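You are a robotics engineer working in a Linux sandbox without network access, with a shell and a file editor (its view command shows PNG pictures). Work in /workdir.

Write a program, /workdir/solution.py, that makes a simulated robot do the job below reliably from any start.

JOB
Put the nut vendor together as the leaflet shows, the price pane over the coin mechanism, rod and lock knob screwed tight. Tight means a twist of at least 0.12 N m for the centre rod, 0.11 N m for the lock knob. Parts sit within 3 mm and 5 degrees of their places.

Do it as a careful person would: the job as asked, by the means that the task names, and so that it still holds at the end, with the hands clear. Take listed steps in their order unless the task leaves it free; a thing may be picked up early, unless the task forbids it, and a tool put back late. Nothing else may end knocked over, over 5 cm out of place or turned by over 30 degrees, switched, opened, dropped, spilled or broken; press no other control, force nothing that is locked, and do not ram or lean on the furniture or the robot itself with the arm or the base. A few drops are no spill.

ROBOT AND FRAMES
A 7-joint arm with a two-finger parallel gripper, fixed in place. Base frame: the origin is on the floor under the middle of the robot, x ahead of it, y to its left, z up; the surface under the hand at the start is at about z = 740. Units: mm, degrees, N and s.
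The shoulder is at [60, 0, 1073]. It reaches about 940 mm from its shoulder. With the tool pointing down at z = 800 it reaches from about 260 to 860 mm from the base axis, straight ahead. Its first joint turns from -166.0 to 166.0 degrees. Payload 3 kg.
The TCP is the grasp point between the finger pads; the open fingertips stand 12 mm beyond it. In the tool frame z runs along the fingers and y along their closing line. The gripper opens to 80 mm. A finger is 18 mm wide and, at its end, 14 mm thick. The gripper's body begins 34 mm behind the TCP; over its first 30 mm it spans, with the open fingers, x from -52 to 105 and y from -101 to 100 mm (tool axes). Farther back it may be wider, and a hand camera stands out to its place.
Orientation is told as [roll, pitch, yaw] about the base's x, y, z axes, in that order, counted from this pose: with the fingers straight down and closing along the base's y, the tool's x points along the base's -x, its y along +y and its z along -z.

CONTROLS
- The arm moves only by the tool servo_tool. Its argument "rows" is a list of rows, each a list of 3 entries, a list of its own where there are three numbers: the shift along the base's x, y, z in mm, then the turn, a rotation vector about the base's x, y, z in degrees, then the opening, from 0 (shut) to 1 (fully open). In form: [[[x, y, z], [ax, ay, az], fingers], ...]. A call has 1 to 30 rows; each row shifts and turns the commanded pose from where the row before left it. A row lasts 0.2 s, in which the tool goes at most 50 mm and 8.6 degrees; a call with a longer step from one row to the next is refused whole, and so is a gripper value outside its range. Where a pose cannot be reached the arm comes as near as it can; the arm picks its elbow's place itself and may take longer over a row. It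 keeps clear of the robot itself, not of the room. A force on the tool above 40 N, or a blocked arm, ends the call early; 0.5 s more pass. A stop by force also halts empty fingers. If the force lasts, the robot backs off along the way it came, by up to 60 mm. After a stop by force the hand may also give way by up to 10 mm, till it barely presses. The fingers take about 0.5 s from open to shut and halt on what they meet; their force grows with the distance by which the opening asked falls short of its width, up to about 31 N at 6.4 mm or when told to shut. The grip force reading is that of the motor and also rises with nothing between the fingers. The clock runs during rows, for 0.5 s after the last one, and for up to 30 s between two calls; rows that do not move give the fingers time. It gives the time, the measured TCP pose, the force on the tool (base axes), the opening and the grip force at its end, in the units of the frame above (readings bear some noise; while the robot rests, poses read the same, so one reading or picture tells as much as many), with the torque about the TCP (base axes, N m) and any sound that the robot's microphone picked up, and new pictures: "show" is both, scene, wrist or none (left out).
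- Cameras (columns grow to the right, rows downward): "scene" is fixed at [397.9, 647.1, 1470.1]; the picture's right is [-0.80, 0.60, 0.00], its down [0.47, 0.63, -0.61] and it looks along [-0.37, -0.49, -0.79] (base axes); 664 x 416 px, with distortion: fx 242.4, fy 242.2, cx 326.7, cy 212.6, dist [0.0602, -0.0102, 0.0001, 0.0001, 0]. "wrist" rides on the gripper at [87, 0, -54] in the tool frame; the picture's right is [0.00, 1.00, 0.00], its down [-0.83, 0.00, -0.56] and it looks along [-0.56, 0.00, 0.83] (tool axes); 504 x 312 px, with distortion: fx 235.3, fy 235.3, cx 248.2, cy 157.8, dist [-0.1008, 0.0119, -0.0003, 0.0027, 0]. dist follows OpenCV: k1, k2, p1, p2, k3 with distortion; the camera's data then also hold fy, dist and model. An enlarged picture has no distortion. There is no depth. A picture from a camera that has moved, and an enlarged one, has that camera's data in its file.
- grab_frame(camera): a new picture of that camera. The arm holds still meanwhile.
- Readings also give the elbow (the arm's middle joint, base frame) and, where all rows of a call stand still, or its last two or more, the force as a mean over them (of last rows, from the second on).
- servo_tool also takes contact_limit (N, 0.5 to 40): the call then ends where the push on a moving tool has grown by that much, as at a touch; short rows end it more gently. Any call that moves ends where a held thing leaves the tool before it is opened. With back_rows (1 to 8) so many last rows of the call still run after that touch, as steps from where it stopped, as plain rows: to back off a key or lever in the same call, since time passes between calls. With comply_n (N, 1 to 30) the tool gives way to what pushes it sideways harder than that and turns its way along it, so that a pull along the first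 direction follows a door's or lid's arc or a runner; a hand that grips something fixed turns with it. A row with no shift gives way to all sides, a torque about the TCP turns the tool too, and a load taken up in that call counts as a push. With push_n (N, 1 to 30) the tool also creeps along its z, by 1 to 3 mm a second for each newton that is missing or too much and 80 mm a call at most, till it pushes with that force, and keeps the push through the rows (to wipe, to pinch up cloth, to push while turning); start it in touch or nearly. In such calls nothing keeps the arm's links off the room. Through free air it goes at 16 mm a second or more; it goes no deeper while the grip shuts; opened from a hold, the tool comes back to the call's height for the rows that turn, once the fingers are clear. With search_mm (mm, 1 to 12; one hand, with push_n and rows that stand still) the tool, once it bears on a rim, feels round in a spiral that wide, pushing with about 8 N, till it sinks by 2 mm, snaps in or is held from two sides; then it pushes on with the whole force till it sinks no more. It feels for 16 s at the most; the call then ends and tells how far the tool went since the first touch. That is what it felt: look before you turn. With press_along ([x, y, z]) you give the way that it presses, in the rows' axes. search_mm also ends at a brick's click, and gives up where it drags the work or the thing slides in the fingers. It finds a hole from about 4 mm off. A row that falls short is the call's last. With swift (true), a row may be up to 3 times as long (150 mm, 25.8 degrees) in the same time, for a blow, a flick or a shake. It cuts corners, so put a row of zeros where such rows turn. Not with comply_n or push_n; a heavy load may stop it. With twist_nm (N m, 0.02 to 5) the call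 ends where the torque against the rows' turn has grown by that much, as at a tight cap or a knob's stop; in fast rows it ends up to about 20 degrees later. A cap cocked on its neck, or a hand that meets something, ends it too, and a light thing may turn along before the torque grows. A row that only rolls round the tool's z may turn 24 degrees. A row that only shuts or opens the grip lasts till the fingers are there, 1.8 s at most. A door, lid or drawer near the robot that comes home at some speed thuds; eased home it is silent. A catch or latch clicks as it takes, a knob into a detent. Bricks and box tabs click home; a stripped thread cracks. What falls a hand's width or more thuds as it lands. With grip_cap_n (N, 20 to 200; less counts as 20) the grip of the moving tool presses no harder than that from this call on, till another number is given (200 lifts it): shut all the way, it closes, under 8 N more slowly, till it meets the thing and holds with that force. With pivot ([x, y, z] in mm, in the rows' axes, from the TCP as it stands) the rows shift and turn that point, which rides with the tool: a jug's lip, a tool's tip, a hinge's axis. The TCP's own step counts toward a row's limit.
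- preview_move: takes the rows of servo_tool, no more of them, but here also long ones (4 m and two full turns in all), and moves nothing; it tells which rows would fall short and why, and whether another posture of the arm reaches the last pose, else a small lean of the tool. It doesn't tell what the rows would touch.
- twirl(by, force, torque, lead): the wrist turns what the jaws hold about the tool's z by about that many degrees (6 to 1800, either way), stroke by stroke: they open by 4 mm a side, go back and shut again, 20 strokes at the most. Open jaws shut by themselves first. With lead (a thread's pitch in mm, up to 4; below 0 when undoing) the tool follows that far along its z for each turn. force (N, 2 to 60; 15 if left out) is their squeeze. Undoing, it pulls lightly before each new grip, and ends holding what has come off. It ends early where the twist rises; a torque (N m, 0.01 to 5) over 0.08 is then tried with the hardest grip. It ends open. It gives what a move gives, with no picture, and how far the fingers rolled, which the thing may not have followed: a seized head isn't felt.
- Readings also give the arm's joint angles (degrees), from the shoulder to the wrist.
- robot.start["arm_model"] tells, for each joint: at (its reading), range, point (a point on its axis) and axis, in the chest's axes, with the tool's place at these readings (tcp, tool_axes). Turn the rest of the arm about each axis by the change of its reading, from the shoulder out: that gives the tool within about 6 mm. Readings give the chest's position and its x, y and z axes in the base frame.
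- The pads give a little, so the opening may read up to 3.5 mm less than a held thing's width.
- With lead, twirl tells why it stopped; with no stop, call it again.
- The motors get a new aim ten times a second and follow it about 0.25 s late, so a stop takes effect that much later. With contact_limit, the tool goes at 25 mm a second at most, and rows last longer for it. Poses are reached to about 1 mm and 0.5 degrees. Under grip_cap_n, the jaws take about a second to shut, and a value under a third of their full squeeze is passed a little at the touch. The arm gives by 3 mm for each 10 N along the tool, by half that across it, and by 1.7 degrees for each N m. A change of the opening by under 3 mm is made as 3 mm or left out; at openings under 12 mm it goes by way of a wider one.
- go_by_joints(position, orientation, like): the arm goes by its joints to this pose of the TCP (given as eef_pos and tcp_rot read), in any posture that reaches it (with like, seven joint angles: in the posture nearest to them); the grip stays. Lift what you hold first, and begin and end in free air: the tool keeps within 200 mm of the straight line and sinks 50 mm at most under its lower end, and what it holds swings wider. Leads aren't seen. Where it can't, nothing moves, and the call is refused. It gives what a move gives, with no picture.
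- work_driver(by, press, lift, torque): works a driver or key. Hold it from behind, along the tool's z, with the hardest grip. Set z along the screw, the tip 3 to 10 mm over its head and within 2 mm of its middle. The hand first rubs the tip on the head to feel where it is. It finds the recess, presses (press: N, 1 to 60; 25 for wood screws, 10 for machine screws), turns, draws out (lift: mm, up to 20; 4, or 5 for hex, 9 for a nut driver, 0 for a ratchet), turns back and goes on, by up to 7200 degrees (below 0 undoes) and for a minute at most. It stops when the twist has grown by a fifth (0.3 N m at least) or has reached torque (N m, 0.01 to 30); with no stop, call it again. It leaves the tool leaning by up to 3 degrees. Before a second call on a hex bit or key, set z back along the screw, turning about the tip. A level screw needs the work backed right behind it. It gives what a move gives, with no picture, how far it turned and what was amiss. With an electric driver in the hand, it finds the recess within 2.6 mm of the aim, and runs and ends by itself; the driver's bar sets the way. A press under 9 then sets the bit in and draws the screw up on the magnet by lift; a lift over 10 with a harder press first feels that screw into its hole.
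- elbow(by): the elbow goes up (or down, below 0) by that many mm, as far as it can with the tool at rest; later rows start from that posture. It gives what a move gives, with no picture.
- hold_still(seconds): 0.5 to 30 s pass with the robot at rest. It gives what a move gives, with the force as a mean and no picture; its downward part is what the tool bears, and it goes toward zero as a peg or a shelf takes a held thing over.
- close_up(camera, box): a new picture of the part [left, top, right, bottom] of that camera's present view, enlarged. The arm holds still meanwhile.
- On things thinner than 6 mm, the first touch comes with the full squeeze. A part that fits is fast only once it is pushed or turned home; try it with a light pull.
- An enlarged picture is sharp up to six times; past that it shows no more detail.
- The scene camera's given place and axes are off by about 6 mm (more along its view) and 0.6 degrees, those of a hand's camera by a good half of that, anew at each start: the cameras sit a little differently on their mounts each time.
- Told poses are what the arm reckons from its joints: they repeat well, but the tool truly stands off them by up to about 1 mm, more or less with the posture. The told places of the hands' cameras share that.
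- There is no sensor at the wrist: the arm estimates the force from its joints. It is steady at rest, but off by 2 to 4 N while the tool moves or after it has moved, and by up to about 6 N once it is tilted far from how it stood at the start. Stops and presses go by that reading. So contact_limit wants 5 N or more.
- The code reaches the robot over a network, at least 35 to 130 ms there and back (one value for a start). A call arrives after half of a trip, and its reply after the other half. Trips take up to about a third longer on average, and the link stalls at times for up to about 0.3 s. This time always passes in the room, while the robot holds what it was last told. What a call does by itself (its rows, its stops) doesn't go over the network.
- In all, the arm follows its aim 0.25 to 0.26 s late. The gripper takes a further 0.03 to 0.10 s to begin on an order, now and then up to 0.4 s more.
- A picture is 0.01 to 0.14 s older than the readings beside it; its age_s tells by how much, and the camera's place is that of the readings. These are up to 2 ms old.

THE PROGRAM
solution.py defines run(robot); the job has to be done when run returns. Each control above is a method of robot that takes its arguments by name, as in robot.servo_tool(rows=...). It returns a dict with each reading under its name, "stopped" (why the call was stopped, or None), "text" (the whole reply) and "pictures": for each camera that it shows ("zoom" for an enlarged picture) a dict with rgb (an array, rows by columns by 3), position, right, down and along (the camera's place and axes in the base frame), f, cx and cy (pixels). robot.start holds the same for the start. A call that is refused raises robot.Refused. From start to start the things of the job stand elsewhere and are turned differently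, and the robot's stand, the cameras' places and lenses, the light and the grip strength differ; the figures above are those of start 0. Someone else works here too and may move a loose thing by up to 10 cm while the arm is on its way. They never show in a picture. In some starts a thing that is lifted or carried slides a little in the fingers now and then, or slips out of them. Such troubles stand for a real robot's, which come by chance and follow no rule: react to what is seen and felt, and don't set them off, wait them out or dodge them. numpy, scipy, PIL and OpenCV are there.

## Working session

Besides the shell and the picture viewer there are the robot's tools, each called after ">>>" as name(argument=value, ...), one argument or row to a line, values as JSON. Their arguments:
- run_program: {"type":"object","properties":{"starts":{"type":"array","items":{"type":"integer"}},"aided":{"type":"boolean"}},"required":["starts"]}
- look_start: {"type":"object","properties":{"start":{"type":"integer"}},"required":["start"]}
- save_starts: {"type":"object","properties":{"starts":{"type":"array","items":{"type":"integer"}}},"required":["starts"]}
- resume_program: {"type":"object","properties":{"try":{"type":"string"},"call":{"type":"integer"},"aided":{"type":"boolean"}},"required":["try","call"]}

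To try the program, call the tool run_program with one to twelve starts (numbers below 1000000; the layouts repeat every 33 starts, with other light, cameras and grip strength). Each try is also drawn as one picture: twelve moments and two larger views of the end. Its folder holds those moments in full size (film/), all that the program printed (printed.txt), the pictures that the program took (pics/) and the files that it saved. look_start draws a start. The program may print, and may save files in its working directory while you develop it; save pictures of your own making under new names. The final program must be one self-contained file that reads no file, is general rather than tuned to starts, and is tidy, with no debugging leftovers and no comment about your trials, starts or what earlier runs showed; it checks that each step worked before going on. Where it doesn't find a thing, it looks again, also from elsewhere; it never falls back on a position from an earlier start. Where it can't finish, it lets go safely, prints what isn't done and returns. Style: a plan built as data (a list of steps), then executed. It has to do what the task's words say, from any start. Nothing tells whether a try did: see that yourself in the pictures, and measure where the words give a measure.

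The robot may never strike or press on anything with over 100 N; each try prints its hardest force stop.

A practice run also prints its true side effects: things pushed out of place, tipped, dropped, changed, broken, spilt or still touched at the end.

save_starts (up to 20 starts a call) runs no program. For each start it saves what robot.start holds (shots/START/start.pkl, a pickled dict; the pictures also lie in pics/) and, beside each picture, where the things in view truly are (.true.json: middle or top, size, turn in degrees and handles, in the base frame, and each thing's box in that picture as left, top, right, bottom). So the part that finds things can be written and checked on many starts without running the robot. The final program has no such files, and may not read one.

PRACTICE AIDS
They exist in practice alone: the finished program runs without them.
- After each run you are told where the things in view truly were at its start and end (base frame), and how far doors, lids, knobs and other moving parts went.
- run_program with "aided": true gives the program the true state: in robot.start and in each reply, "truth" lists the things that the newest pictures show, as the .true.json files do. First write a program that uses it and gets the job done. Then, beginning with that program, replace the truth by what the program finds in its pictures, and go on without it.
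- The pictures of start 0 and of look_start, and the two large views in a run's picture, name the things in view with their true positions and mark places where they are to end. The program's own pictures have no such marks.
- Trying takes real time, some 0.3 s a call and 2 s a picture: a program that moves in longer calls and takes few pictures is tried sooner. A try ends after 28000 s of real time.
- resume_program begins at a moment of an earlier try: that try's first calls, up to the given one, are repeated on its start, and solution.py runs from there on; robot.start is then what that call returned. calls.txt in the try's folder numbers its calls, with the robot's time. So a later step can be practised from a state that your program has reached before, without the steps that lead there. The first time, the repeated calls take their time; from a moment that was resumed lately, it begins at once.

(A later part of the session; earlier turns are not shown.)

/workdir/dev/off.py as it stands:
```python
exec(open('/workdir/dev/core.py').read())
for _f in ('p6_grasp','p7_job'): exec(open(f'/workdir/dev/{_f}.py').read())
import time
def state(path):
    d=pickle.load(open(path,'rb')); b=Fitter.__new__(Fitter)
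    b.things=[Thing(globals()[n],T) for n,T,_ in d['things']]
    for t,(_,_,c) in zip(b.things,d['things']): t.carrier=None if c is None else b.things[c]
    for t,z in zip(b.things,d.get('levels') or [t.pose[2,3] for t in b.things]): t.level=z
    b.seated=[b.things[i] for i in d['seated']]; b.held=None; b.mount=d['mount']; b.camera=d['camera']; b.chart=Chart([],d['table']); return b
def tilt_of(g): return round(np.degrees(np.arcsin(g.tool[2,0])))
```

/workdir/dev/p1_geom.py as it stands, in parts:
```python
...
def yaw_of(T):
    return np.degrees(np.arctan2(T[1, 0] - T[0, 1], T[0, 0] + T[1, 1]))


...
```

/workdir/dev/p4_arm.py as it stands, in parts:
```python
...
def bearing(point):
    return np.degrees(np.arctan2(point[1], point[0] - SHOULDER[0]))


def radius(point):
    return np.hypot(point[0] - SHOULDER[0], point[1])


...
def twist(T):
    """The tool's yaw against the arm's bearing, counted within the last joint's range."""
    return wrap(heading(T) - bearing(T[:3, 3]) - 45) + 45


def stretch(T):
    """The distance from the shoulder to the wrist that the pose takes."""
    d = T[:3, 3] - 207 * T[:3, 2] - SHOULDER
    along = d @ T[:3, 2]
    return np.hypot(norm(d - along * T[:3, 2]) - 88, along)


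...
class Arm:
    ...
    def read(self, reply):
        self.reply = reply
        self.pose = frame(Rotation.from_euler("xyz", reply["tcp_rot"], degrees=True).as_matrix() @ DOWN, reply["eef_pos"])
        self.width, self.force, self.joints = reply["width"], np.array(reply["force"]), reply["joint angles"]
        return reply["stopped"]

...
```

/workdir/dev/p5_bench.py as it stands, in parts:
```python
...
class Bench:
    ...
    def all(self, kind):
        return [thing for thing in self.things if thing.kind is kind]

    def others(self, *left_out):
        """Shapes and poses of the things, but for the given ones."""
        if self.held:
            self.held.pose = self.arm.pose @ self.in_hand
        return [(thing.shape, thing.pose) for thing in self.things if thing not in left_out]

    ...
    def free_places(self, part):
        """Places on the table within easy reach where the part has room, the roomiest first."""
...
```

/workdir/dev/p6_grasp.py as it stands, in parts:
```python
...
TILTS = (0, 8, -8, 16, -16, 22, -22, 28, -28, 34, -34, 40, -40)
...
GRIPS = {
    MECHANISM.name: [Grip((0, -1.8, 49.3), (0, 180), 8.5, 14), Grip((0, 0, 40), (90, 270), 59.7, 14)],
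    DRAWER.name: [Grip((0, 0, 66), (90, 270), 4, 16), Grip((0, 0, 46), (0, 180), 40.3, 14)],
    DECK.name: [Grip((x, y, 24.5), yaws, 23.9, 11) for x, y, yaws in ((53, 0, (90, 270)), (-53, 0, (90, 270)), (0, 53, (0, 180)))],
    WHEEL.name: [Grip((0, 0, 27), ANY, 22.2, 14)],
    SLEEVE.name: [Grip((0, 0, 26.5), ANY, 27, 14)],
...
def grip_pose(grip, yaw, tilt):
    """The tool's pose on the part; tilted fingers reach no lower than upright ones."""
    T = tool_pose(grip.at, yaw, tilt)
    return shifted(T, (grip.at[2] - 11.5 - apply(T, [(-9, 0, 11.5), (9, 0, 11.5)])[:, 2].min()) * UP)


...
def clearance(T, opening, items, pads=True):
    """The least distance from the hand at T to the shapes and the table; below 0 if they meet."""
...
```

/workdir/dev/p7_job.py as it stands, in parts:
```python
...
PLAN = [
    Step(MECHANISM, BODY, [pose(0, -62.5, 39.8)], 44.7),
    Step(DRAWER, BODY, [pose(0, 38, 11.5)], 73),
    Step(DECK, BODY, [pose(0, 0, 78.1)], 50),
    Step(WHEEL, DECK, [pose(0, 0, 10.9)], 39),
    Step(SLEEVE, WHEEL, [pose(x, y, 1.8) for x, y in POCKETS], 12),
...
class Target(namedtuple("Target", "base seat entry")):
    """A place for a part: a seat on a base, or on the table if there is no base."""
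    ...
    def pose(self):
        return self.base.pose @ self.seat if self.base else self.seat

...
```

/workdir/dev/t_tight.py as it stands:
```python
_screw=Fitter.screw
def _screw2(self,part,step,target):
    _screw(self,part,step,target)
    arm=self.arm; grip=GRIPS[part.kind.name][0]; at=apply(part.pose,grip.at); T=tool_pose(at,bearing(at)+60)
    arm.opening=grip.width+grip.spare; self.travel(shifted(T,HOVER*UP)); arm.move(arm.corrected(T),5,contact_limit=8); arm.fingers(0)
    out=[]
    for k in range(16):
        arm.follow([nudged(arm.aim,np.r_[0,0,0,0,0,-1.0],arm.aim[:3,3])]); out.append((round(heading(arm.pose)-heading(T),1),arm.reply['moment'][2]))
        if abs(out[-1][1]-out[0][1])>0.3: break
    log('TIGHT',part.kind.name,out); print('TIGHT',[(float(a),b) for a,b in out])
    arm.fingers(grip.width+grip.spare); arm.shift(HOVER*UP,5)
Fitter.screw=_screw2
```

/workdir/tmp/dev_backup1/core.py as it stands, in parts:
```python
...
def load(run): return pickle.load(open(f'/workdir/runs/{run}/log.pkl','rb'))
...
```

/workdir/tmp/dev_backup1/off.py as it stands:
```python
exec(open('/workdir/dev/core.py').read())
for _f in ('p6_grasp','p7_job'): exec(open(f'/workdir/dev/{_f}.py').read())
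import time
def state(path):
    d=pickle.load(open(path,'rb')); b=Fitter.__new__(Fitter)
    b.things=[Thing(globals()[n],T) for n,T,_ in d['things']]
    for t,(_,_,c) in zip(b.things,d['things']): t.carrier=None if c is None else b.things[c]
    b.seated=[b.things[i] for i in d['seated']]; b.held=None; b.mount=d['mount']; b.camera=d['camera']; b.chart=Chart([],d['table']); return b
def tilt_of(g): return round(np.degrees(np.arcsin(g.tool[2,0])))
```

```bash
cd /workdir; for s in 0 1; do echo == $s; grep -E "STEP|TROUBLE|JAM|twirl|unwind|REFUSED|HALFWAY|SEEK|mount|sits False" runs/030_start$s/log.txt | cut -c1-210; done
```

```text
== 0
  #12 unwind [-103.  -21.   25.  124.   -5.   89.  -45.]
  #16 unwind [ 11.  14.  -9.  85.  -7.  91. -42.]
mount [ 2.83 -1.13  3.23] [ 0.63  0.17 -0.13]
STEP 0 coin mechanism after call 59 clock 138 real 112
  #63 unwind [ -6. -14.  33. 118. -14. 100. -40.]
  #71 unwind [-27. -19.  50. 106. -11. 109. -49.]
STEP 1 coin drawer after call 84 clock 196 real 159
  #86 unwind [ 37.   3.  -0. 102. -20. 105. -36.]
STEP 2 deck after call 106 clock 238 real 197
STEP 3 wheel after call 129 clock 277 real 237
STEP 4 sleeve after call 147 clock 306 real 266
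STEP 5 chute cover after call 213 clock 407 real 371
STEP 6 centre rod after call 233 clock 436 real 403
  #259 twirl None rolled 1100.0 at [530.5 261.7 937.6]
  #260 twirl None rolled 1080.0 at [531.1 261.4 933.8]
  #261 twirl None rolled 900.0 at [530.2 261.5 933.5]
TROUBLE the centre rod did not screw tight
  #270 twirl None rolled 920.0 at [528.9 263.8 937. ]
  #271 twirl the twist at the wrist rose to the torque asked for rolled 258.0 at [530.2 261.4 936.5]
STEP 7 post after call 283 clock 821 real 1029
STEP 8 price pane after call 367 clock 949 real 1201
STEP 9 clear pane after call 391 clock 991 real 1272
STEP 10 lid after call 459 clock 1113 real 1436
STEP 11 lock knob after call 482 clock 1150 real 1480
TROUBLE the fingers met something on the way to the lock knob
  #515 twirl None rolled 1100.0 at [530.4 261.8 972.1]
  #516 twirl None rolled 900.0 at [530.  262.2 969.9]
  #517 twirl the twist at the wrist rose to the torque asked for rolled 174.0 at [530.2 261.7 969.8]
== 1
  #10 unwind [-67. -22.  29. 124.  -4.  89. -46.]
  #18 unwind [ 39.  15. -12.  85.  -7.  91. -43.]
mount [-1.37 -1.51  4.8 ] [ 0.03 -0.04 -0.33]
STEP 0 coin mechanism after call 62 clock 132 real 115
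STEP 1 coin drawer after call 82 clock 168 real 147
STEP 2 deck after call 106 clock 211 real 188
STEP 3 wheel after call 128 clock 247 real 224
STEP 4 sleeve after call 151 clock 280 real 259
STEP 5 chute cover after call 216 clock 374 real 368
  #238 insert JAM left 7.4 off(0, 0) F[0.7 0.  2. ]
  #248 insert JAM left 13.9 off(0, 0) F[-0.2  0.  -0.3]
STEP 6 centre rod after call 262 clock 435 real 435
  #285 twirl None rolled 1100.0 at [530.3 403.6 941. ]
  #286 twirl None rolled 1080.0 at [530.7 402.9 940.4]
  #287 twirl None rolled 900.0 at [530.1 404.3 940.2]
TROUBLE the centre rod did not screw tight
  #296 twirl the twist at the wrist rose to the torque asked for rolled 277.0 at [530.3 402.9 936.2]
STEP 7 post after call 319 clock 741 real 901
STEP 8 price pane after call 404 clock 867 real 1070
STEP 9 clear pane after call 429 clock 908 real 1134
  #451 insert JAM left 3.0 off(0, 0) F[-1.1  0.7  0.7]
  #498 insert JAM left 5.7 off(0, 0) F[-0.2 -0.7  1.8]
STEP 10 lid after call 502 clock 1023 real 1346
STEP 11 lock knob after call 523 clock 1057 real 1384
  #547 twirl None rolled 1100.0 at [530.7 403.  973.8]
  #548 twirl None rolled 900.0 at [530.5 403.3 972.2]
  #549 twirl the twist at the wrist rose to the torque asked for rolled 149.0 at [530.5 403.4 972.1]
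```

View /workdir/runs/030_start0/film.png

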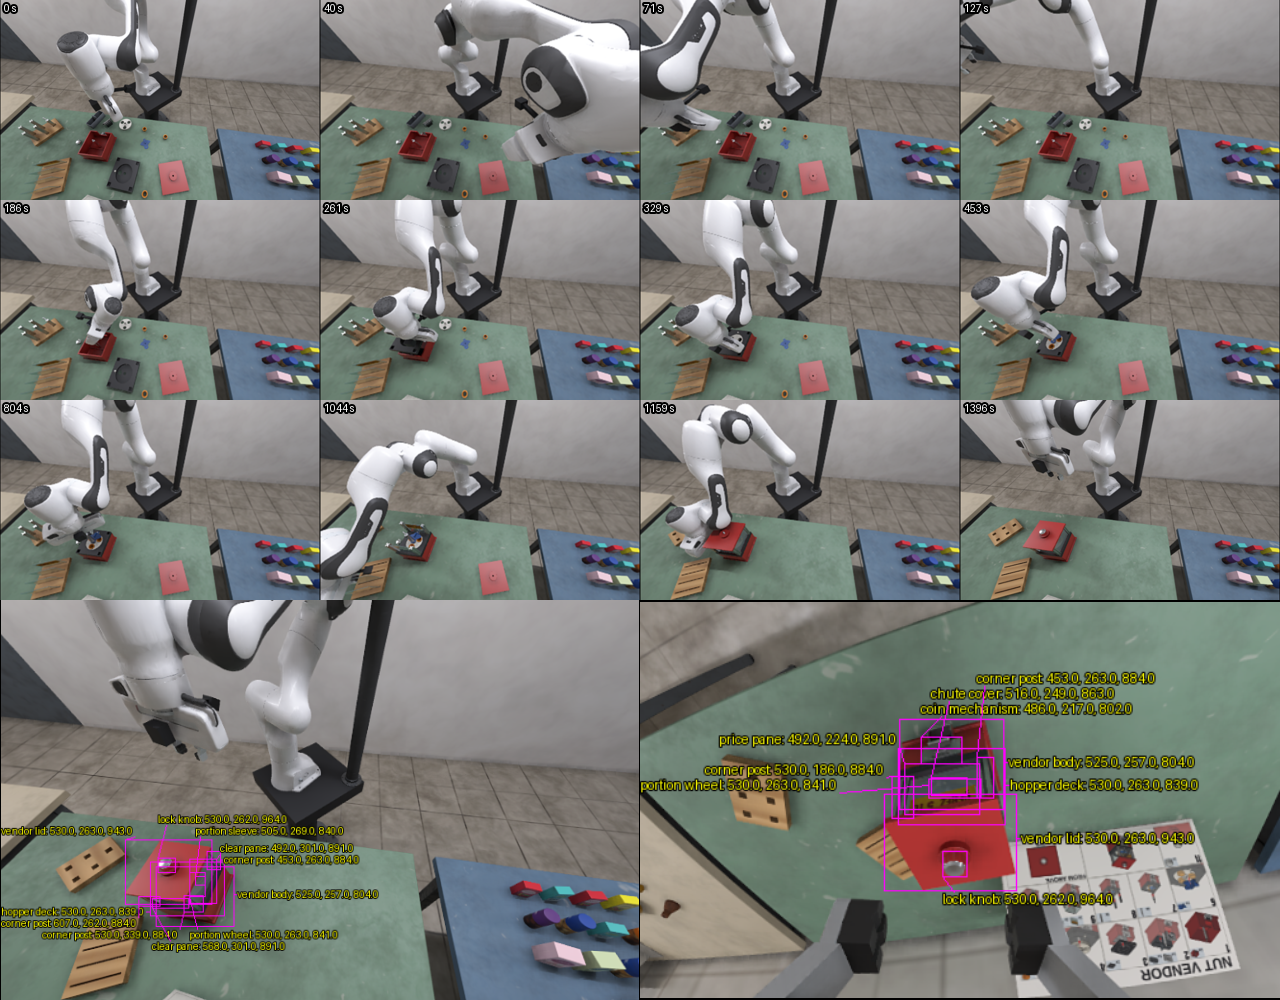

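```bash
cd /workdir && for s in 0 1; do grep -E "twirl" runs/030_start$s/arm.txt | sed 's/q\[.*F\[/F[/' | cut -c1-420; grep -iE "sound|crack|thud|click" runs/030_start$s/arm.txt | sed 's/at\[.* w/ w/' | cut -c1-200; done; grep -E " sits ROD| sits KNOB" runs/030_start[01]/log.txt | cut -c1-150 | awk 'NR%4==1'; grep -B3 -A8 "TROUBLE the fingers" runs/030_start0/log.txt | cut -c1-160
```

```text
259 538.4 screw/g twirl 0 at[530.5, 261.7, 937.6] rot[-0.2, -0.7, -71.4] F[0.5, 0.2, 2.4] M[-0.03, 0.04, 0.13] w25.1 fingers rolled: 1100.0 | strokes: 7
260 605.3 screw/g twirl 0 at[531.1, 261.4, 933.8] rot[-0.4, -0.9, -72.1] F[1.7, 0.6, 1.3] M[0.06, 0.19, 0.09] w25.7 fingers rolled: 1080.0 | strokes: 7
261 671.4 screw/g twirl 0 at[530.2, 261.5, 933.5] rot[0.0, -0.4, -71.9] F[0.1, -1.3, 1.2] M[0.29, 0.04, 0.08] w25.7 fingers rolled: 900.0 | strokes: 6
270 752.1 screw/g twirl 0 at[528.9, 263.8, 937.0] rot[0.0, -0.2, -70.5] F[1.0, 0.1, 1.0] M[0.04, 0.2, 0.05] w25.4 fingers rolled: 920.0 | strokes: 6
271 803.6 screw/g twirl 0 at[530.2, 261.4, 936.5] rot[0.0, 0.2, 83.6] F[0.7, 0.7, 1.1] M[0.1, 0.17, -0.15] w25.1 fingers rolled: 258.0 | strokes: 6 | stopped: the twist at the wrist rose to the torque asked for
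515 1274.8 screw/g twirl 0 at[530.4, 261.8, 972.1] rot[0.2, 0.5, -70.8] F[0.8, 1.4, 2.2] M[-0.06, 0.13, 0.12] w40.6 hardest press of base, trunk or arm so far: 44 N | fingers rolled: 1100.0 | strokes: 7
516 1334.2 screw/g twirl 0 at[530.0, 262.2, 969.9] rot[0.1, -0.3, -71.2] F[0.9, 1.0, 1.7] M[0.03, 0.01, 0.0] w40.6 hardest press of base, trunk or arm so far: 44 N | fingers rolled: 900.0 | strokes: 6
517 1366.9 screw/g twirl 0 at[530.2, 261.7, 969.8] rot[0.0, -0.3, 101.3] F[1.5, 0.5, 2.3] M[-0.11, 0.1, 0.0] w40.6 hardest press of base, trunk or arm so far: 44 N | fingers rolled: 174.0 | strokes: 4 | stopped: the twist at the wrist rose to the torque asked for
285 532.6 screw/g twirl 0 at[530.3, 403.6, 941.0] rot[0.4, -0.2, -60.2] F[2.1, -1.3, 0.3] M[0.12, 0.18, -0.12] w25.3 fingers rolled: 1100.0 | strokes: 7
286 600.7 screw/g twirl 0 at[530.7, 402.9, 940.4] rot[-0.1, -0.5, -60.9] F[0.4, 1.0, -0.1] M[-0.28, 0.04, -0.03] w25.5 fingers rolled: 1080.0 | strokes: 7
287 668.3 screw/g twirl 0 at[530.1, 404.3, 940.2] rot[0.2, -0.5, -60.9] F[1.0, 1.5, 0.2] M[-0.2, 0.17, -0.19] w25.5 fingers rolled: 900.0 | strokes: 7
296 716.2 screw/g twirl 0 at[530.3, 402.9, 936.2] rot[-0.2, -0.2, 98.4] F[-1.0, -0.9, 0.1] M[-0.06, -0.25, -0.18] w25.3 fingers rolled: 277.0 | strokes: 4 | stopped: the twist at the wrist rose to the torque asked for
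547 1156.5 screw/g twirl 0 at[530.7, 403.0, 973.8] rot[0.5, -0.8, -59.7] F[-0.4, -0.7, -0.6] M[-0.02, -0.05, -0.15] w40.7 fingers rolled: 1100.0 | strokes: 7
548 1216.4 screw/g twirl 0 at[530.5, 403.3, 972.2] rot[0.0, -0.7, -59.5] F[-1.2, -0.8, -0.2] M[-0.02, -0.19, 0.09] w40.7 fingers rolled: 900.0 | strokes: 6
549 1241.5 screw/g twirl 0 at[530.5, 403.4, 972.1] rot[-0.4, -0.5, -14.4] F[-0.5, -0.7, -0.8] M[-0.12, -0.23, -0.04] w39.5 fingers rolled: 149.0 | strokes: 3 | stopped: the twist at the wrist rose to the torque asked for
runs/030_start0/log.txt:    256 sits ROD 0.91/290 at [530.  262.1 862.2] -45.0 d [ 0.17 -0.28  0.03] [-0.  0. -0.]
runs/030_start0/log.txt:    263 sits ROD 0.92/264 at [529.8 262.5 856.2] -44.9 d [-0.03  0.11  0.04] [0.3 0.1 0. ]
runs/030_start0/log.txt:    273 sits ROD 0.93/289 at [530.1 261.8 856.6] -45.0 d [ 0.38 -0.39  0.37] [ 0.2 -0.1 -0. ]
runs/030_start0/log.txt:    512 sits KNOB 0.98/99 at [530.2 262.1 960.1] 119.8 d [ 0.24  0.03 -0.39] [-0.1 -0.4 -0. ]
runs/030_start0/log.txt:    519 sits KNOB 1.00/99 at [530.1 262.  954.1] 119.8 d [ 0.18 -0.04  0.48] [-0.  -0.1 -0. ]
runs/030_start1/log.txt:    282 sits ROD 0.88/290 at [531.5 402.7 862.2] -29.4 d [ 0.05 -0.19 -0.06] [-0.  -0.1  0. ]
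runs/030_start1/log.txt:    289 sits ROD 0.80/262 at [531.  402.5 856.2] -29.4 d [-0.41 -0.38 -0.07] [ 0.  -0.1 -0. ]
runs/030_start1/log.txt:    298 sits ROD 0.95/290 at [531.5 403.3 856.6] -29.7 d [-0.01  0.58  0.55] [ 0.1 -0.2  0. ]
runs/030_start1/log.txt:    544 sits KNOB 0.99/99 at [531.3 403.2 960.3] 30.3 d [-0.1   1.41 -0.07] [-0.1 -0.3  0. ]
runs/030_start1/log.txt:    551 sits KNOB 0.99/99 at [530.6 402.5 954.4] 30.3 d [-0.75  0.79  0.9 ] [ 0.2 -0.2 -0. ]
    484 recheck KNOB 1.00/99 at [624.8 151.  739.9] 40.0 d [ 0.96  0.6  -0.05] [-0.  -0.1  0. ]
  #484 approach cost 2.6 at(0, 0, 15) tilt 0 tw 115>1 st 509 early 0
   #485 stop: stopped in row 4: the arm was blocked (forearm on something outside); 
TROUBLE the fingers met something on the way to the lock knob
    489 recheck LID 0.98/342 at [530.  262.3 932. ] 44.8 d [0.28 0.18 0.14] [ 0.   0.  -0.1]
    491 recheck KNOB 0.99/99 at [624.4 150.9 740.4] 39.9 d [-0.41 -0.14  0.41] [-0.1 -0.1 -0. ]
  #491 approach cost 8.1 at(0, 0, 15) tilt 28 tw -65>1 st 557 early 0
    494 take KNOB 0.99/99 at [624.8 150.7 740.4] 39.7 d [ 0.11 -0.   -0.25] [-0.2  0.3 -0.3]
  #495 take width 25.4 F[2.4 1.3 0.4]
    497 inhand KNOB 0.92/99 at [529.5 262.2 987.1] 119.6 d [ 0.38 -0.14  0.12] [-0.4  0.5  0. ]
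    498 recheck LID 0.95/261 at [530.2 262.  932.2] 44.8 d [ 0.25 -0.23  0.27] [ 0.  -0.  -0.1]
    500 inhand KNOB 0.91/99 at [529.8 261.9 979.5] 120.0 d [-0.66  0.14 -0.09] [ 0. -0.  0.]
```

```bash
cd /workdir && awk '$1>=226 && $1<=262' runs/030_start1/log.txt | head -0; sed -n '/STEP 5/,/STEP 6/p' runs/030_start1/log.txt | grep -v " sits " | cut -c1-150;  sed -n '/STEP 9/,/STEP 10/p' runs/030_start1/log.txt | grep -E "insert|approach|end|inhand|sits|mouth \[" | cut -c1-150
```

```text
STEP 5 chute cover after call 216 clock 374 real 368
    219 recheck COVER 0.93/404 at [246.1 497.  740.1] 128.7 d [-0.37  1.39  0.06] [ 0.  -0.1  0.1]
  #219 approach cost 2.7 at(0, -28, 17) tilt 0 tw 151>5 st 479 early 0
    222 take COVER 0.86/223 at [246.4 497.2 740.2] 128.7 d [0.12 0.14 0.24] [-0.1 -0.1  0.3]
  #223 take width 3.2 F[ 0.5 -0.4 -2.1]
    226 inhand COVER 0.83/245 at [531.5 402.6 888. ] -44.6 d [ 0.68 -0.56  0.23] [-0.1 -0.6 -0.2]
    227 recheck DECK 0.92/544 at [531.2 403.5 818.2] -44.4 d [-0.26 -0.17  0.11] [-0.  -0.1 -0. ]
    229 inhand COVER 0.78/248 at [531.1 403.3 880. ] -45.1 d [ 0.09 -0.41 -0.11] [-0.2  0.  -0.4]
    230 recheck DECK 0.91/521 at [531.4 403.3 818.2] -44.4 d [ 0.2  -0.23  0.05] [-0.1 -0.1  0. ]
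  #236 land [ 0.04 -0.21 -0.32  0.11  0.35  0.05]
   #237 stop: stopped in row 6: the force on the tool changed by as much as was aske
   #238 stop: stopped in row 5: the force on the tool changed by as much as was aske
  #238 insert JAM left 7.4 off(0, 0) F[0.7 0.  2. ]
    241 inhand COVER 0.75/248 at [531.1 403.9 887.6] -43.8 d [-0.04  0.02  0.19] [-0.2  0.1  0.1]
    242 recheck DECK 0.91/528 at [531.5 403.5 818.3] -44.4 d [0.07 0.14 0.16] [-0.  -0.1 -0. ]
    244 inhand COVER 0.76/249 at [531.8 403.1 881. ] -44.5 d [ 0.03 -0.26  0.01] [-0.1 -0.  -0.1]
    245 recheck DECK 0.92/526 at [531.4 403.4 818.2] -44.4 d [-0.12 -0.04  0.11] [-0.  -0.1  0. ]
  #246 land [-0.23 -0.1   0.49 -0.1  -0.02  0.08]
   #247 stop: stopped in row 5: the force on the tool changed by as much as was aske
   #248 stop: stopped in row 2: the force on the tool changed by as much as was aske
  #248 insert JAM left 13.9 off(0, 0) F[-0.2  0.  -0.3]
    251 inhand COVER 0.75/250 at [531.5 403.7 887.9] -44.4 d [-0.21 -0.27 -0.14] [-0.   0.   0.1]
    252 recheck DECK 0.89/557 at [531.4 403.2 818.1] -44.4 d [ 0.04 -0.25  0.05] [-0.  -0.1 -0. ]
    254 inhand COVER 0.73/252 at [531.  403.3 880.4] -44.4 d [ 0.26 -0.09  0.39] [-0.1  0.  -0. ]
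    255 recheck DECK 0.92/520 at [531.6 403.2 818.4] -44.4 d [0.18 0.04 0.26] [-0.  -0.1 -0. ]
  #257 land [ 0.07  0.04  0.15 -0.08 -0.04 -0.01]
   #258 stop: stopped in row 9: the force on the tool changed by as much as was aske
  #258 insert left 1.4 off(0.8, 0) F[1.1 0.9 1.8]
STEP 6 centre rod after call 262 clock 435 real 435
  #431 approach cost 4.5 at(0, 0, 89) tilt 0 tw 126>94 st 568 early 0
    end 436 0.5
    end 437 1.2
    437 inhand PANE 0.28/85 at [594.9 467.4 961.5] 135.3 d [0.32 0.67 1.96] [-0. -0.  0.]
  #442 mouth [-0.16  0.07] -0.01
  #451 insert JAM left 3.0 off(0, 0) F[-1.1  0.7  0.7]
    455 sits PANE 0.90/216 at [571.3 442.7 844. ] 135.8 d [ 1.2   0.23 -0.41] [ 0.1 -0.8  0.5]
    455 sits PANE 0.86/256 at [571.1 442.9 846.5] 135.8 d [ 0.99  0.45 -0.95] [ 0.5 -0.4  0.5]
    455 sits PANE 0.81/260 at [570.5 443.4 849.6] 135.9 d [ 0.43  1.   -0.84] [ 0.8 -0.1  0.6]
    455 sits PANE 0.81/225 at [570.4 443.6 853.2] 136.0 d [ 0.33  1.12 -1.24] [1.4 0.4 0.7]
  #455 sits True
  #457 approach cost 3.9 at(0, 0, 89) tilt 0 tw 125>10 st 597 early 0
    end 462 0.9
    end 463 0.7
    463 inhand PANE 0.38/86 at [596.7 339.7 960. ] 45.2 d [ 1.33 -0.07  1.35] [ 0.2 -0.2  0. ]
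  #468 mouth [0.36 0.43] 0.13
  #472 insert left 2.0 off(0, 0) F[-0.3 -0.9 -0.1]
    476 sits PANE 0.83/208 at [568.6 363.9 845.1] 45.7 d [-1.23 -0.01  0.17] [-0.3  0.7  0.4]
    476 sits PANE 0.87/247 at [569.8 362.9 847.5] 45.8 d [-0.01 -1.   -0.43] [-0.7 -0.4  0.5]
    476 sits PANE 0.82/249 at [570.6 363.7 850.8] 45.8 d [ 0.73 -0.23 -0.14] [ 0.2 -1.2  0.5]
    476 sits PANE 0.82/250 at [569.  362.1 852.2] 45.9 d [-0.83 -1.84 -2.74] [-1.3  0.2  0.6]
  #476 sits True
  #478 approach cost 3.6 at(0, 0, 89) tilt 0 tw 123>-0 st 627 early 0
    end 483 0.5
    end 484 0.4
    484 inhand PANE 0.33/86 at [467.2 464.9 959.9] 45.3 d [ 0.84 -0.28  1.11] [ 0.1 -0.1  0. ]
  #489 mouth [ 0.28 -0.16] -0.08
  #498 insert JAM left 5.7 off(0, 0) F[-0.2 -0.7  1.8]
    502 sits PANE 0.85/253 at [493.7 441.2 846.2] 45.3 d [ 0.61 -0.37  1.02] [-0.2 -0.8  0.1]
    502 sits PANE 0.82/220 at [491.9 441.6 847. ] 45.3 d [-1.12  0.06 -1.19] [0.3 0.1 0. ]
    502 sits PANE 0.77/226 at [492.4 442.1 850.4] 45.3 d [-0.64  0.51 -0.79] [0.2 0.2 0. ]
    502 sits PANE 0.77/228 at [491.3 443.1 853.1] 45.3 d [-1.77  1.51 -2.08] [1.  0.7 0. ]
  #502 sits True
```

```bash
cd /workdir; awk '$1>=483 && $1<=494' runs/030_start0/arm.txt | cut -c1-330; awk '$1>=494 && $1<=499' runs/030_start1/arm.txt | cut -c1-250; python3 - <<'E'
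import pickle,json
s=pickle.load(open('/workdir/shots/0/start.pkl','rb')); print(json.dumps(s['arm_model'],default=lambda a:a.tolist()))
E
cat > tmp/a.py <<'E'
exec(open('/workdir/dev/off.py').read())
for run,k in (('030_start2',2),('030_start4',0)):
    b=state(f'/workdir/runs/{run}/state{k}.pkl'); step=PLAN[k]; part=b.all(step.kind)[0]; tg=Target(b.all(step.onto)[0],step.seats[0],step.entry); others=b.others(part)
    print(run,[(t.kind.name,t.pose[:2,3].round().tolist(),round(yaw_of(t.pose))) for t in b.things if t.carrier is None]); print(radius(part.pose[:3,3]),bearing(part.pose[:3,3]))
    for grip in GRIPS[part.kind.name]:
      for yaw in grip.yaws:
        out=[]
        for tilt in TILTS:
            tool=grip_pose(grip,yaw,tilt); T=part.pose@tool
            out.append(f"{tilt}:{stretch(T):.0f}/{clearance(T,grip.width+grip.spare,others):.0f}/{clearance(T,grip.width+grip.spare,[(part.shape,part.pose)],pads=False):.1f}")
        print(grip.at,yaw,'tw',round(twist(T)),round(twist(tg.pose@tool)),*out)
    print(len(b.free_places(part)))
E
python3 tmp/a.py
```

```text
483 1156.4 approach/travel servo_tool 21 at[622.9, 150.0, 799.5] rot[0.1, 0.2, 130.1] q[9, 31, 5, 119, -6, 30, -111] F[0.8, 1.1, 2.2] M[0.01, 0.18, 0.06] w40.9 joints allow a turn about the tool's z of: [270.0, -130.0]
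485 1158.5 g/take servo_tool 8 at[630.2, 152.7, 787.0] rot[-0.8, 0.0, 130.0] q[10, 34, 4, 118, -4, 28, -112] F[0.8, 0.3, 1.3] M[-0.09, -0.01, 0.11] w40.9 joints allow a turn about the tool's z of: [270.0, -130.0] | the forearm leant on something, up to 45 N | hardest press of base, trunk or arm so far: 44 N | stopped in row 4: t
486 1159.6 recover/fingers servo_tool 1 at[630.2, 153.1, 787.1] rot[-0.4, 0.2, 130.0] q[11, 34, 4, 118, -5, 28, -112] F[0.8, 0.4, 1.8] M[-0.2, -0.13, 0.15] w50.8 joints allow a turn about the tool's z of: [270.0, -130.0] | the forearm leant on something, up to 10 N | hardest press of base, trunk or arm so far: 44 N
487 1162.2 recover/move servo_tool 10 at[629.6, 152.6, 830.4] rot[-0.3, 0.2, 130.0] q[10, 28, 5, 119, -4, 33, -112] F[0.5, 1.1, 1.0] M[-0.02, -0.03, -0.11] w50.8 joints allow a turn about the tool's z of: [270.0, -130.0] | the forearm leant on something, up to 6 N | hardest press of base, trunk or arm so far: 44 N
488 1167.7 overlook/travel servo_tool 24 at[557.2, 278.0, 1068.9] rot[0.2, 30.1, 29.3] q[24, 25, 7, 83, -2, 103, 2] F[0.2, -0.5, 3.0] M[0.12, -0.09, -0.18] w50.8 joints allow a turn about the tool's z of: [120.0, -220.0] | hardest press of base, trunk or arm so far: 44 N
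490 1175.0 approach/travel servo_tool 22 at[624.1, 150.3, 801.3] rot[0.1, 28.1, -50.2] q[14, 37, -5, 106, 33, 57, 36] F[1.8, 2.0, 0.9] M[-0.22, 0.27, 0.07] w40.9 joints allow a turn about the tool's z of: [90.0, -300.0] | hardest press of base, trunk or arm so far: 44 N
492 1177.8 g/take servo_tool 8 at[624.2, 151.3, 759.0] rot[0.1, 28.1, -50.2] q[13, 43, -4, 104, 34, 54, 35] F[0.9, 2.5, 2.0] M[-0.29, -0.06, 0.15] w40.9 joints allow a turn about the tool's z of: [90.0, -290.0] | hardest press of base, trunk or arm so far: 44 N
493 1178.9 take/fingers servo_tool 1 at[624.3, 151.1, 759.2] rot[0.2, 27.7, -49.9] q[13, 42, -4, 104, 34, 53, 35] F[1.8, 0.9, 2.2] M[-0.18, 0.06, 0.16] w25.4 joints allow a turn about the tool's z of: [90.0, -290.0] | hardest press of base, trunk or arm so far: 44 N
494 1008.0 g/land servo_tool 3 at[492.5, 442.0, 1031.7] rot[0.0, 0.0, 45.2] q[26, 15, 21, 106, -6, 60, 4] F[-0.8, -0.4, 1.2] M[-0.04, -0.14, -0.08] w2.1 joints allow a turn about the tool's z of: [120.0, -220.0]
495 1009.2 g/land servo_tool 3 at[491.9, 441.5, 1030.9] rot[0.1, 0.5, 45.2] q[26, 15, 21, 106, -6, 61, 4] F[0.0, 0.5, 0.8] M[-0.1, -0.15, 0.01] w2.1 joints allow a turn about the tool's z of: [120.0, -220.0]
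496 1015.8 g/insert servo_tool 30 at[491.6, 442.1, 947.9] rot[0.1, 0.5, 45.2] q[27, 21, 20, 110, -9, 50, 6] F[-0.5, -1.7, -1.0] M[0.06, -0.18, 0.03] w2.1 joints allow a turn about the tool's z of: [120.0, -240.0]
497 1017.5 g/insert servo_tool 6 at[492.2, 442.4, 939.8] rot[0.1, 0.4, 45.2] q[28, 22, 20, 110, -9, 50, 7] F[-0.5, -0.9, 1.3] M[-0.11, -0.07, -0.11] w2.1 joints allow a turn about the tool's z of: [120.0, -240.0] | stopped in row 5: the force on the 
498 1018.6 insert/move servo_tool 3 at[491.3, 441.3, 939.3] rot[-0.1, -0.2, 45.0] q[28, 22, 19, 111, -10, 48, 7] F[-0.2, -0.7, 1.8] M[0.0, -0.04, 0.04] w2.1 joints allow a turn about the tool's z of: [120.0, -240.0] | stopped in row 3: the force on t
499 1019.4 release/move servo_tool 1 at[491.4, 441.3, 939.3] rot[0.0, -0.2, 45.0] q[27, 22, 19, 111, -9, 48, 7] F[0.0, -0.4, 0.8] M[0.01, -0.03, 0.05] w2.1 joints allow a turn about the tool's z of: [120.0, -240.0]
{"at": [42.24, -18.04, 0.78, 139.28, 0.27, 58.77, 42.84], "range": [[-164.0, 164.0], [-99.0, 99.0], [-164.0, 164.0], [6.0, 174.0], [-164.0, 164.0], [-33.0, 179.0], [-209.0, 119.0]], "point": [[60.0, 0.0, 0.0], [60.0, 0.0, 0.0], [-12.5, -65.8, 300.5], [44.8, -12.2, 326.0], [316.7, 240.4, 197.4], [316.7, 240.4, 197.4], [381.3, 300.2, 90.4]], "axis": [[0.0, 0.0, 1.0], [-0.6722, 0.7403, 0.0], [-0.2293, -0.2082, 0.9508], [-0.6818, 0.7316, -0.0042], [0.627, 0.5814, -0.5185], [-0.68, 0.7332, -0.0002], [0.0001, -0.0001, -1.0]], "slides": [false, false, false, false, false, false, false], "tcp": [381.3, 300.2, -9.6], "tool_axes": [[-1.0, 0.0, -0.0001], [0.0, 1.0, -0.0001], [0.0001, -0.0001, -1.0]]}
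030_start2 [('leaflet', [518.0, 646.0], -51), ('body', [566.0, 297.0], -45), ('lid', [322.0, 609.0], 22), ('deck', [502.0, 476.0], -144), ('post rack', [816.0, -13.0], -26), ('pane rack', [696.0, 143.0], -43), ('wheel', [326.0, 302.0], 50), ('chute cover', [248.0, 421.0], 56), ('sleeve', [348.0, 466.0], 40), ('sleeve', [150.0, 561.0], 40), ('sleeve', [163.0, 446.0], 49), ('lock knob', [896.0, 105.0], 40)]
649.1942070516634 47.111622594747715
(53, 0, 24.5) 90 tw -103 19 0:519/13/5.9 8:514/13/5.7 -8:526/13/5.7 16:511/13/5.3 -16:534/13/5.2 22:511/13/5.1 -22:541/5/1.3 28:511/3/4.9 -28:550/-4/-2.3 34:512/-8/-1.0 -34:559/-13/-5.8 40:515/-19/-4.6 -40:569/-15/-13.7
(53, 0, 24.5) 270 tw 77 199 0:519/3/5.9 8:526/10/5.7 -8:514/-10/5.7 16:534/13/5.2 -16:511/-22/5.3 22:541/13/1.3 -22:511/-31/5.1 28:550/13/-2.3 -28:511/-39/4.0 34:559/8/-5.8 -34:512/-47/-2.8 40:569/4/-8.9 -40:515/-56/-13.7
(-53, 0, 24.5) 90 tw -101 9 0:621/-14/5.9 8:617/-14/5.7 -8:627/-14/5.7 16:615/-13/5.3 -16:634/-17/5.2 22:614/-14/5.1 -22:641/-22/1.3 28:614/-14/4.9 -28:648/-25/-2.3 34:615/-14/-1.0 -34:656/-27/-5.8 40:618/-19/-4.6 -40:664/-33/-13.6
(-53, 0, 24.5) 270 tw 79 189 0:621/-14/5.9 8:627/-14/5.7 -8:617/-14/5.7 16:634/-14/5.2 -16:615/-22/5.3 22:641/-15/1.3 -22:614/-31/5.1 28:648/-15/-2.3 -28:614/-39/4.0 34:656/-21/-5.8 -34:615/-47/-2.7 40:664/-23/-8.9 -40:618/-56/-13.6
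(0, 53, 24.5) 0 tw 173 -77 0:562/-3/5.9 8:537/-8/5.6 -8:589/-10/5.6 16:516/-12/5.3 -16:618/-13/5.3 22:504/-18/5.0 -22:641/-15/5.0 28:494/-23/4.9 -28:664/-15/4.0 34:488/-29/-1.0 -34:688/-30/-2.7 40:485/-36/-4.6 -40:711/-45/-13.6
(0, 53, 24.5) 180 tw -7 103 0:562/-3/5.9 8:589/-15/5.6 -8:537/-10/5.6 16:618/-15/5.3 -16:516/-22/5.3 22:641/-15/5.0 -22:504/-30/5.0 28:664/-15/4.9 -28:494/-33/4.0 34:688/-15/-1.0 -34:488/-35/-2.8 40:711/-14/-4.6 -40:485/-36/-13.6
0
030_start4 [('leaflet', [598.0, 480.0], -58), ('body', [566.0, 155.0], -45), ('lid', [340.0, 505.0], 40), ('deck', [508.0, 328.0], -43), ('post rack', [845.0, -77.0], -24), ('pane rack', [701.0, 70.0], 132), ('coin drawer', [641.0, -119.0], 74), ('wheel', [386.0, 104.0], 148), ('chute cover', [223.0, 424.0], 44), ('sleeve', [451.0, 233.0], 50), ('sleeve', [323.0, 285.0], 39), ('sleeve', [124.0, 378.0], 10), ('lock knob', [736.0, -148.0], 40), ('coin mechanism', [897.0, 72.0], -44)]
839.788463572427 4.910403447504497
(0, -1.8, 49.3) 0 tw -49 -59 0:754/-15/12.3 8:773/-7/12.0 -8:737/-5/12.0 16:793/-16/11.5 -16:722/-12/11.5 22:809/-22/11.0 -22:712/-21/11.0 28:825/-27/10.4 -28:704/-23/10.4 34:841/-29/9.6 -34:697/-24/9.6 40:858/-29/8.9 -40:691/-25/8.9
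(0, -1.8, 49.3) 180 tw 131 121 0:754/-2/12.3 8:737/-12/12.0 -8:773/-12/12.0 16:722/-9/11.5 -16:793/-20/11.5 22:712/-6/11.0 -22:809/-25/11.0 28:704/-12/10.4 -28:825/-29/10.4 34:697/-20/9.6 -34:841/-29/9.6 40:691/-21/8.9 -40:858/-29/8.9
(0, 0, 40) 90 tw 41 31 0:757/-11/7.2 8:778/-11/7.6 -8:737/-23/7.3 16:801/-10/8.3 -16:719/-34/7.3 22:819/-4/8.8 -22:708/-42/7.3 28:837/7/9.2 -28:699/-49/7.3 34:856/18/9.6 -34:691/-58/7.3 40:874/29/9.9 -40:685/-64/1.6
(0, 0, 40) 270 tw 221 211 0:757/12/7.2 8:737/1/7.3 -8:778/22/7.6 16:719/-11/7.3 -16:801/29/8.3 22:708/-20/7.3 -22:819/29/8.8 28:699/-28/7.3 -28:837/24/9.2 34:691/-37/7.3 -34:856/13/9.6 40:685/-37/7.2 -40:874/2/1.7
10
```

```bash
cd /workdir && ls && cat build.sh && wc -l dev/*.py
```

```text
__pycache__
build.sh
dev
last.txt
pics
resume.txt
runs
sheet.sh
shots
solution.py
start0
tmp
tools_mont.py
#!/bin/bash
# build.sh [test file]: dev build; build.sh final: clean build
cd /workdir/dev
if [ "$1" = final ]; then cat p[0-9]_*.py > ../solution.py; else cat p[0-9]_*.py tail.py $@ > ../solution.py; fi
python3 -m py_compile ../solution.py
    37 dev/cal.py
   106 dev/core.py
    38 dev/mk.py
    10 dev/off.py
   199 dev/p1_geom.py
   209 dev/p2_vision.py
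   120 dev/p3_parts.py
   179 dev/p4_arm.py
   397 dev/p5_bench.py
   106 dev/p6_grasp.py
   359 dev/p7_job.py
    14 dev/t_cal.py
    16 dev/t_job.py
    11 dev/t_pane.py
     6 dev/t_stock.py
    12 dev/t_tight.py
    18 dev/t_x.py
   112 dev/tail.py
    12 dev/vl.py
    42 dev/xl.py
  2003 total
```

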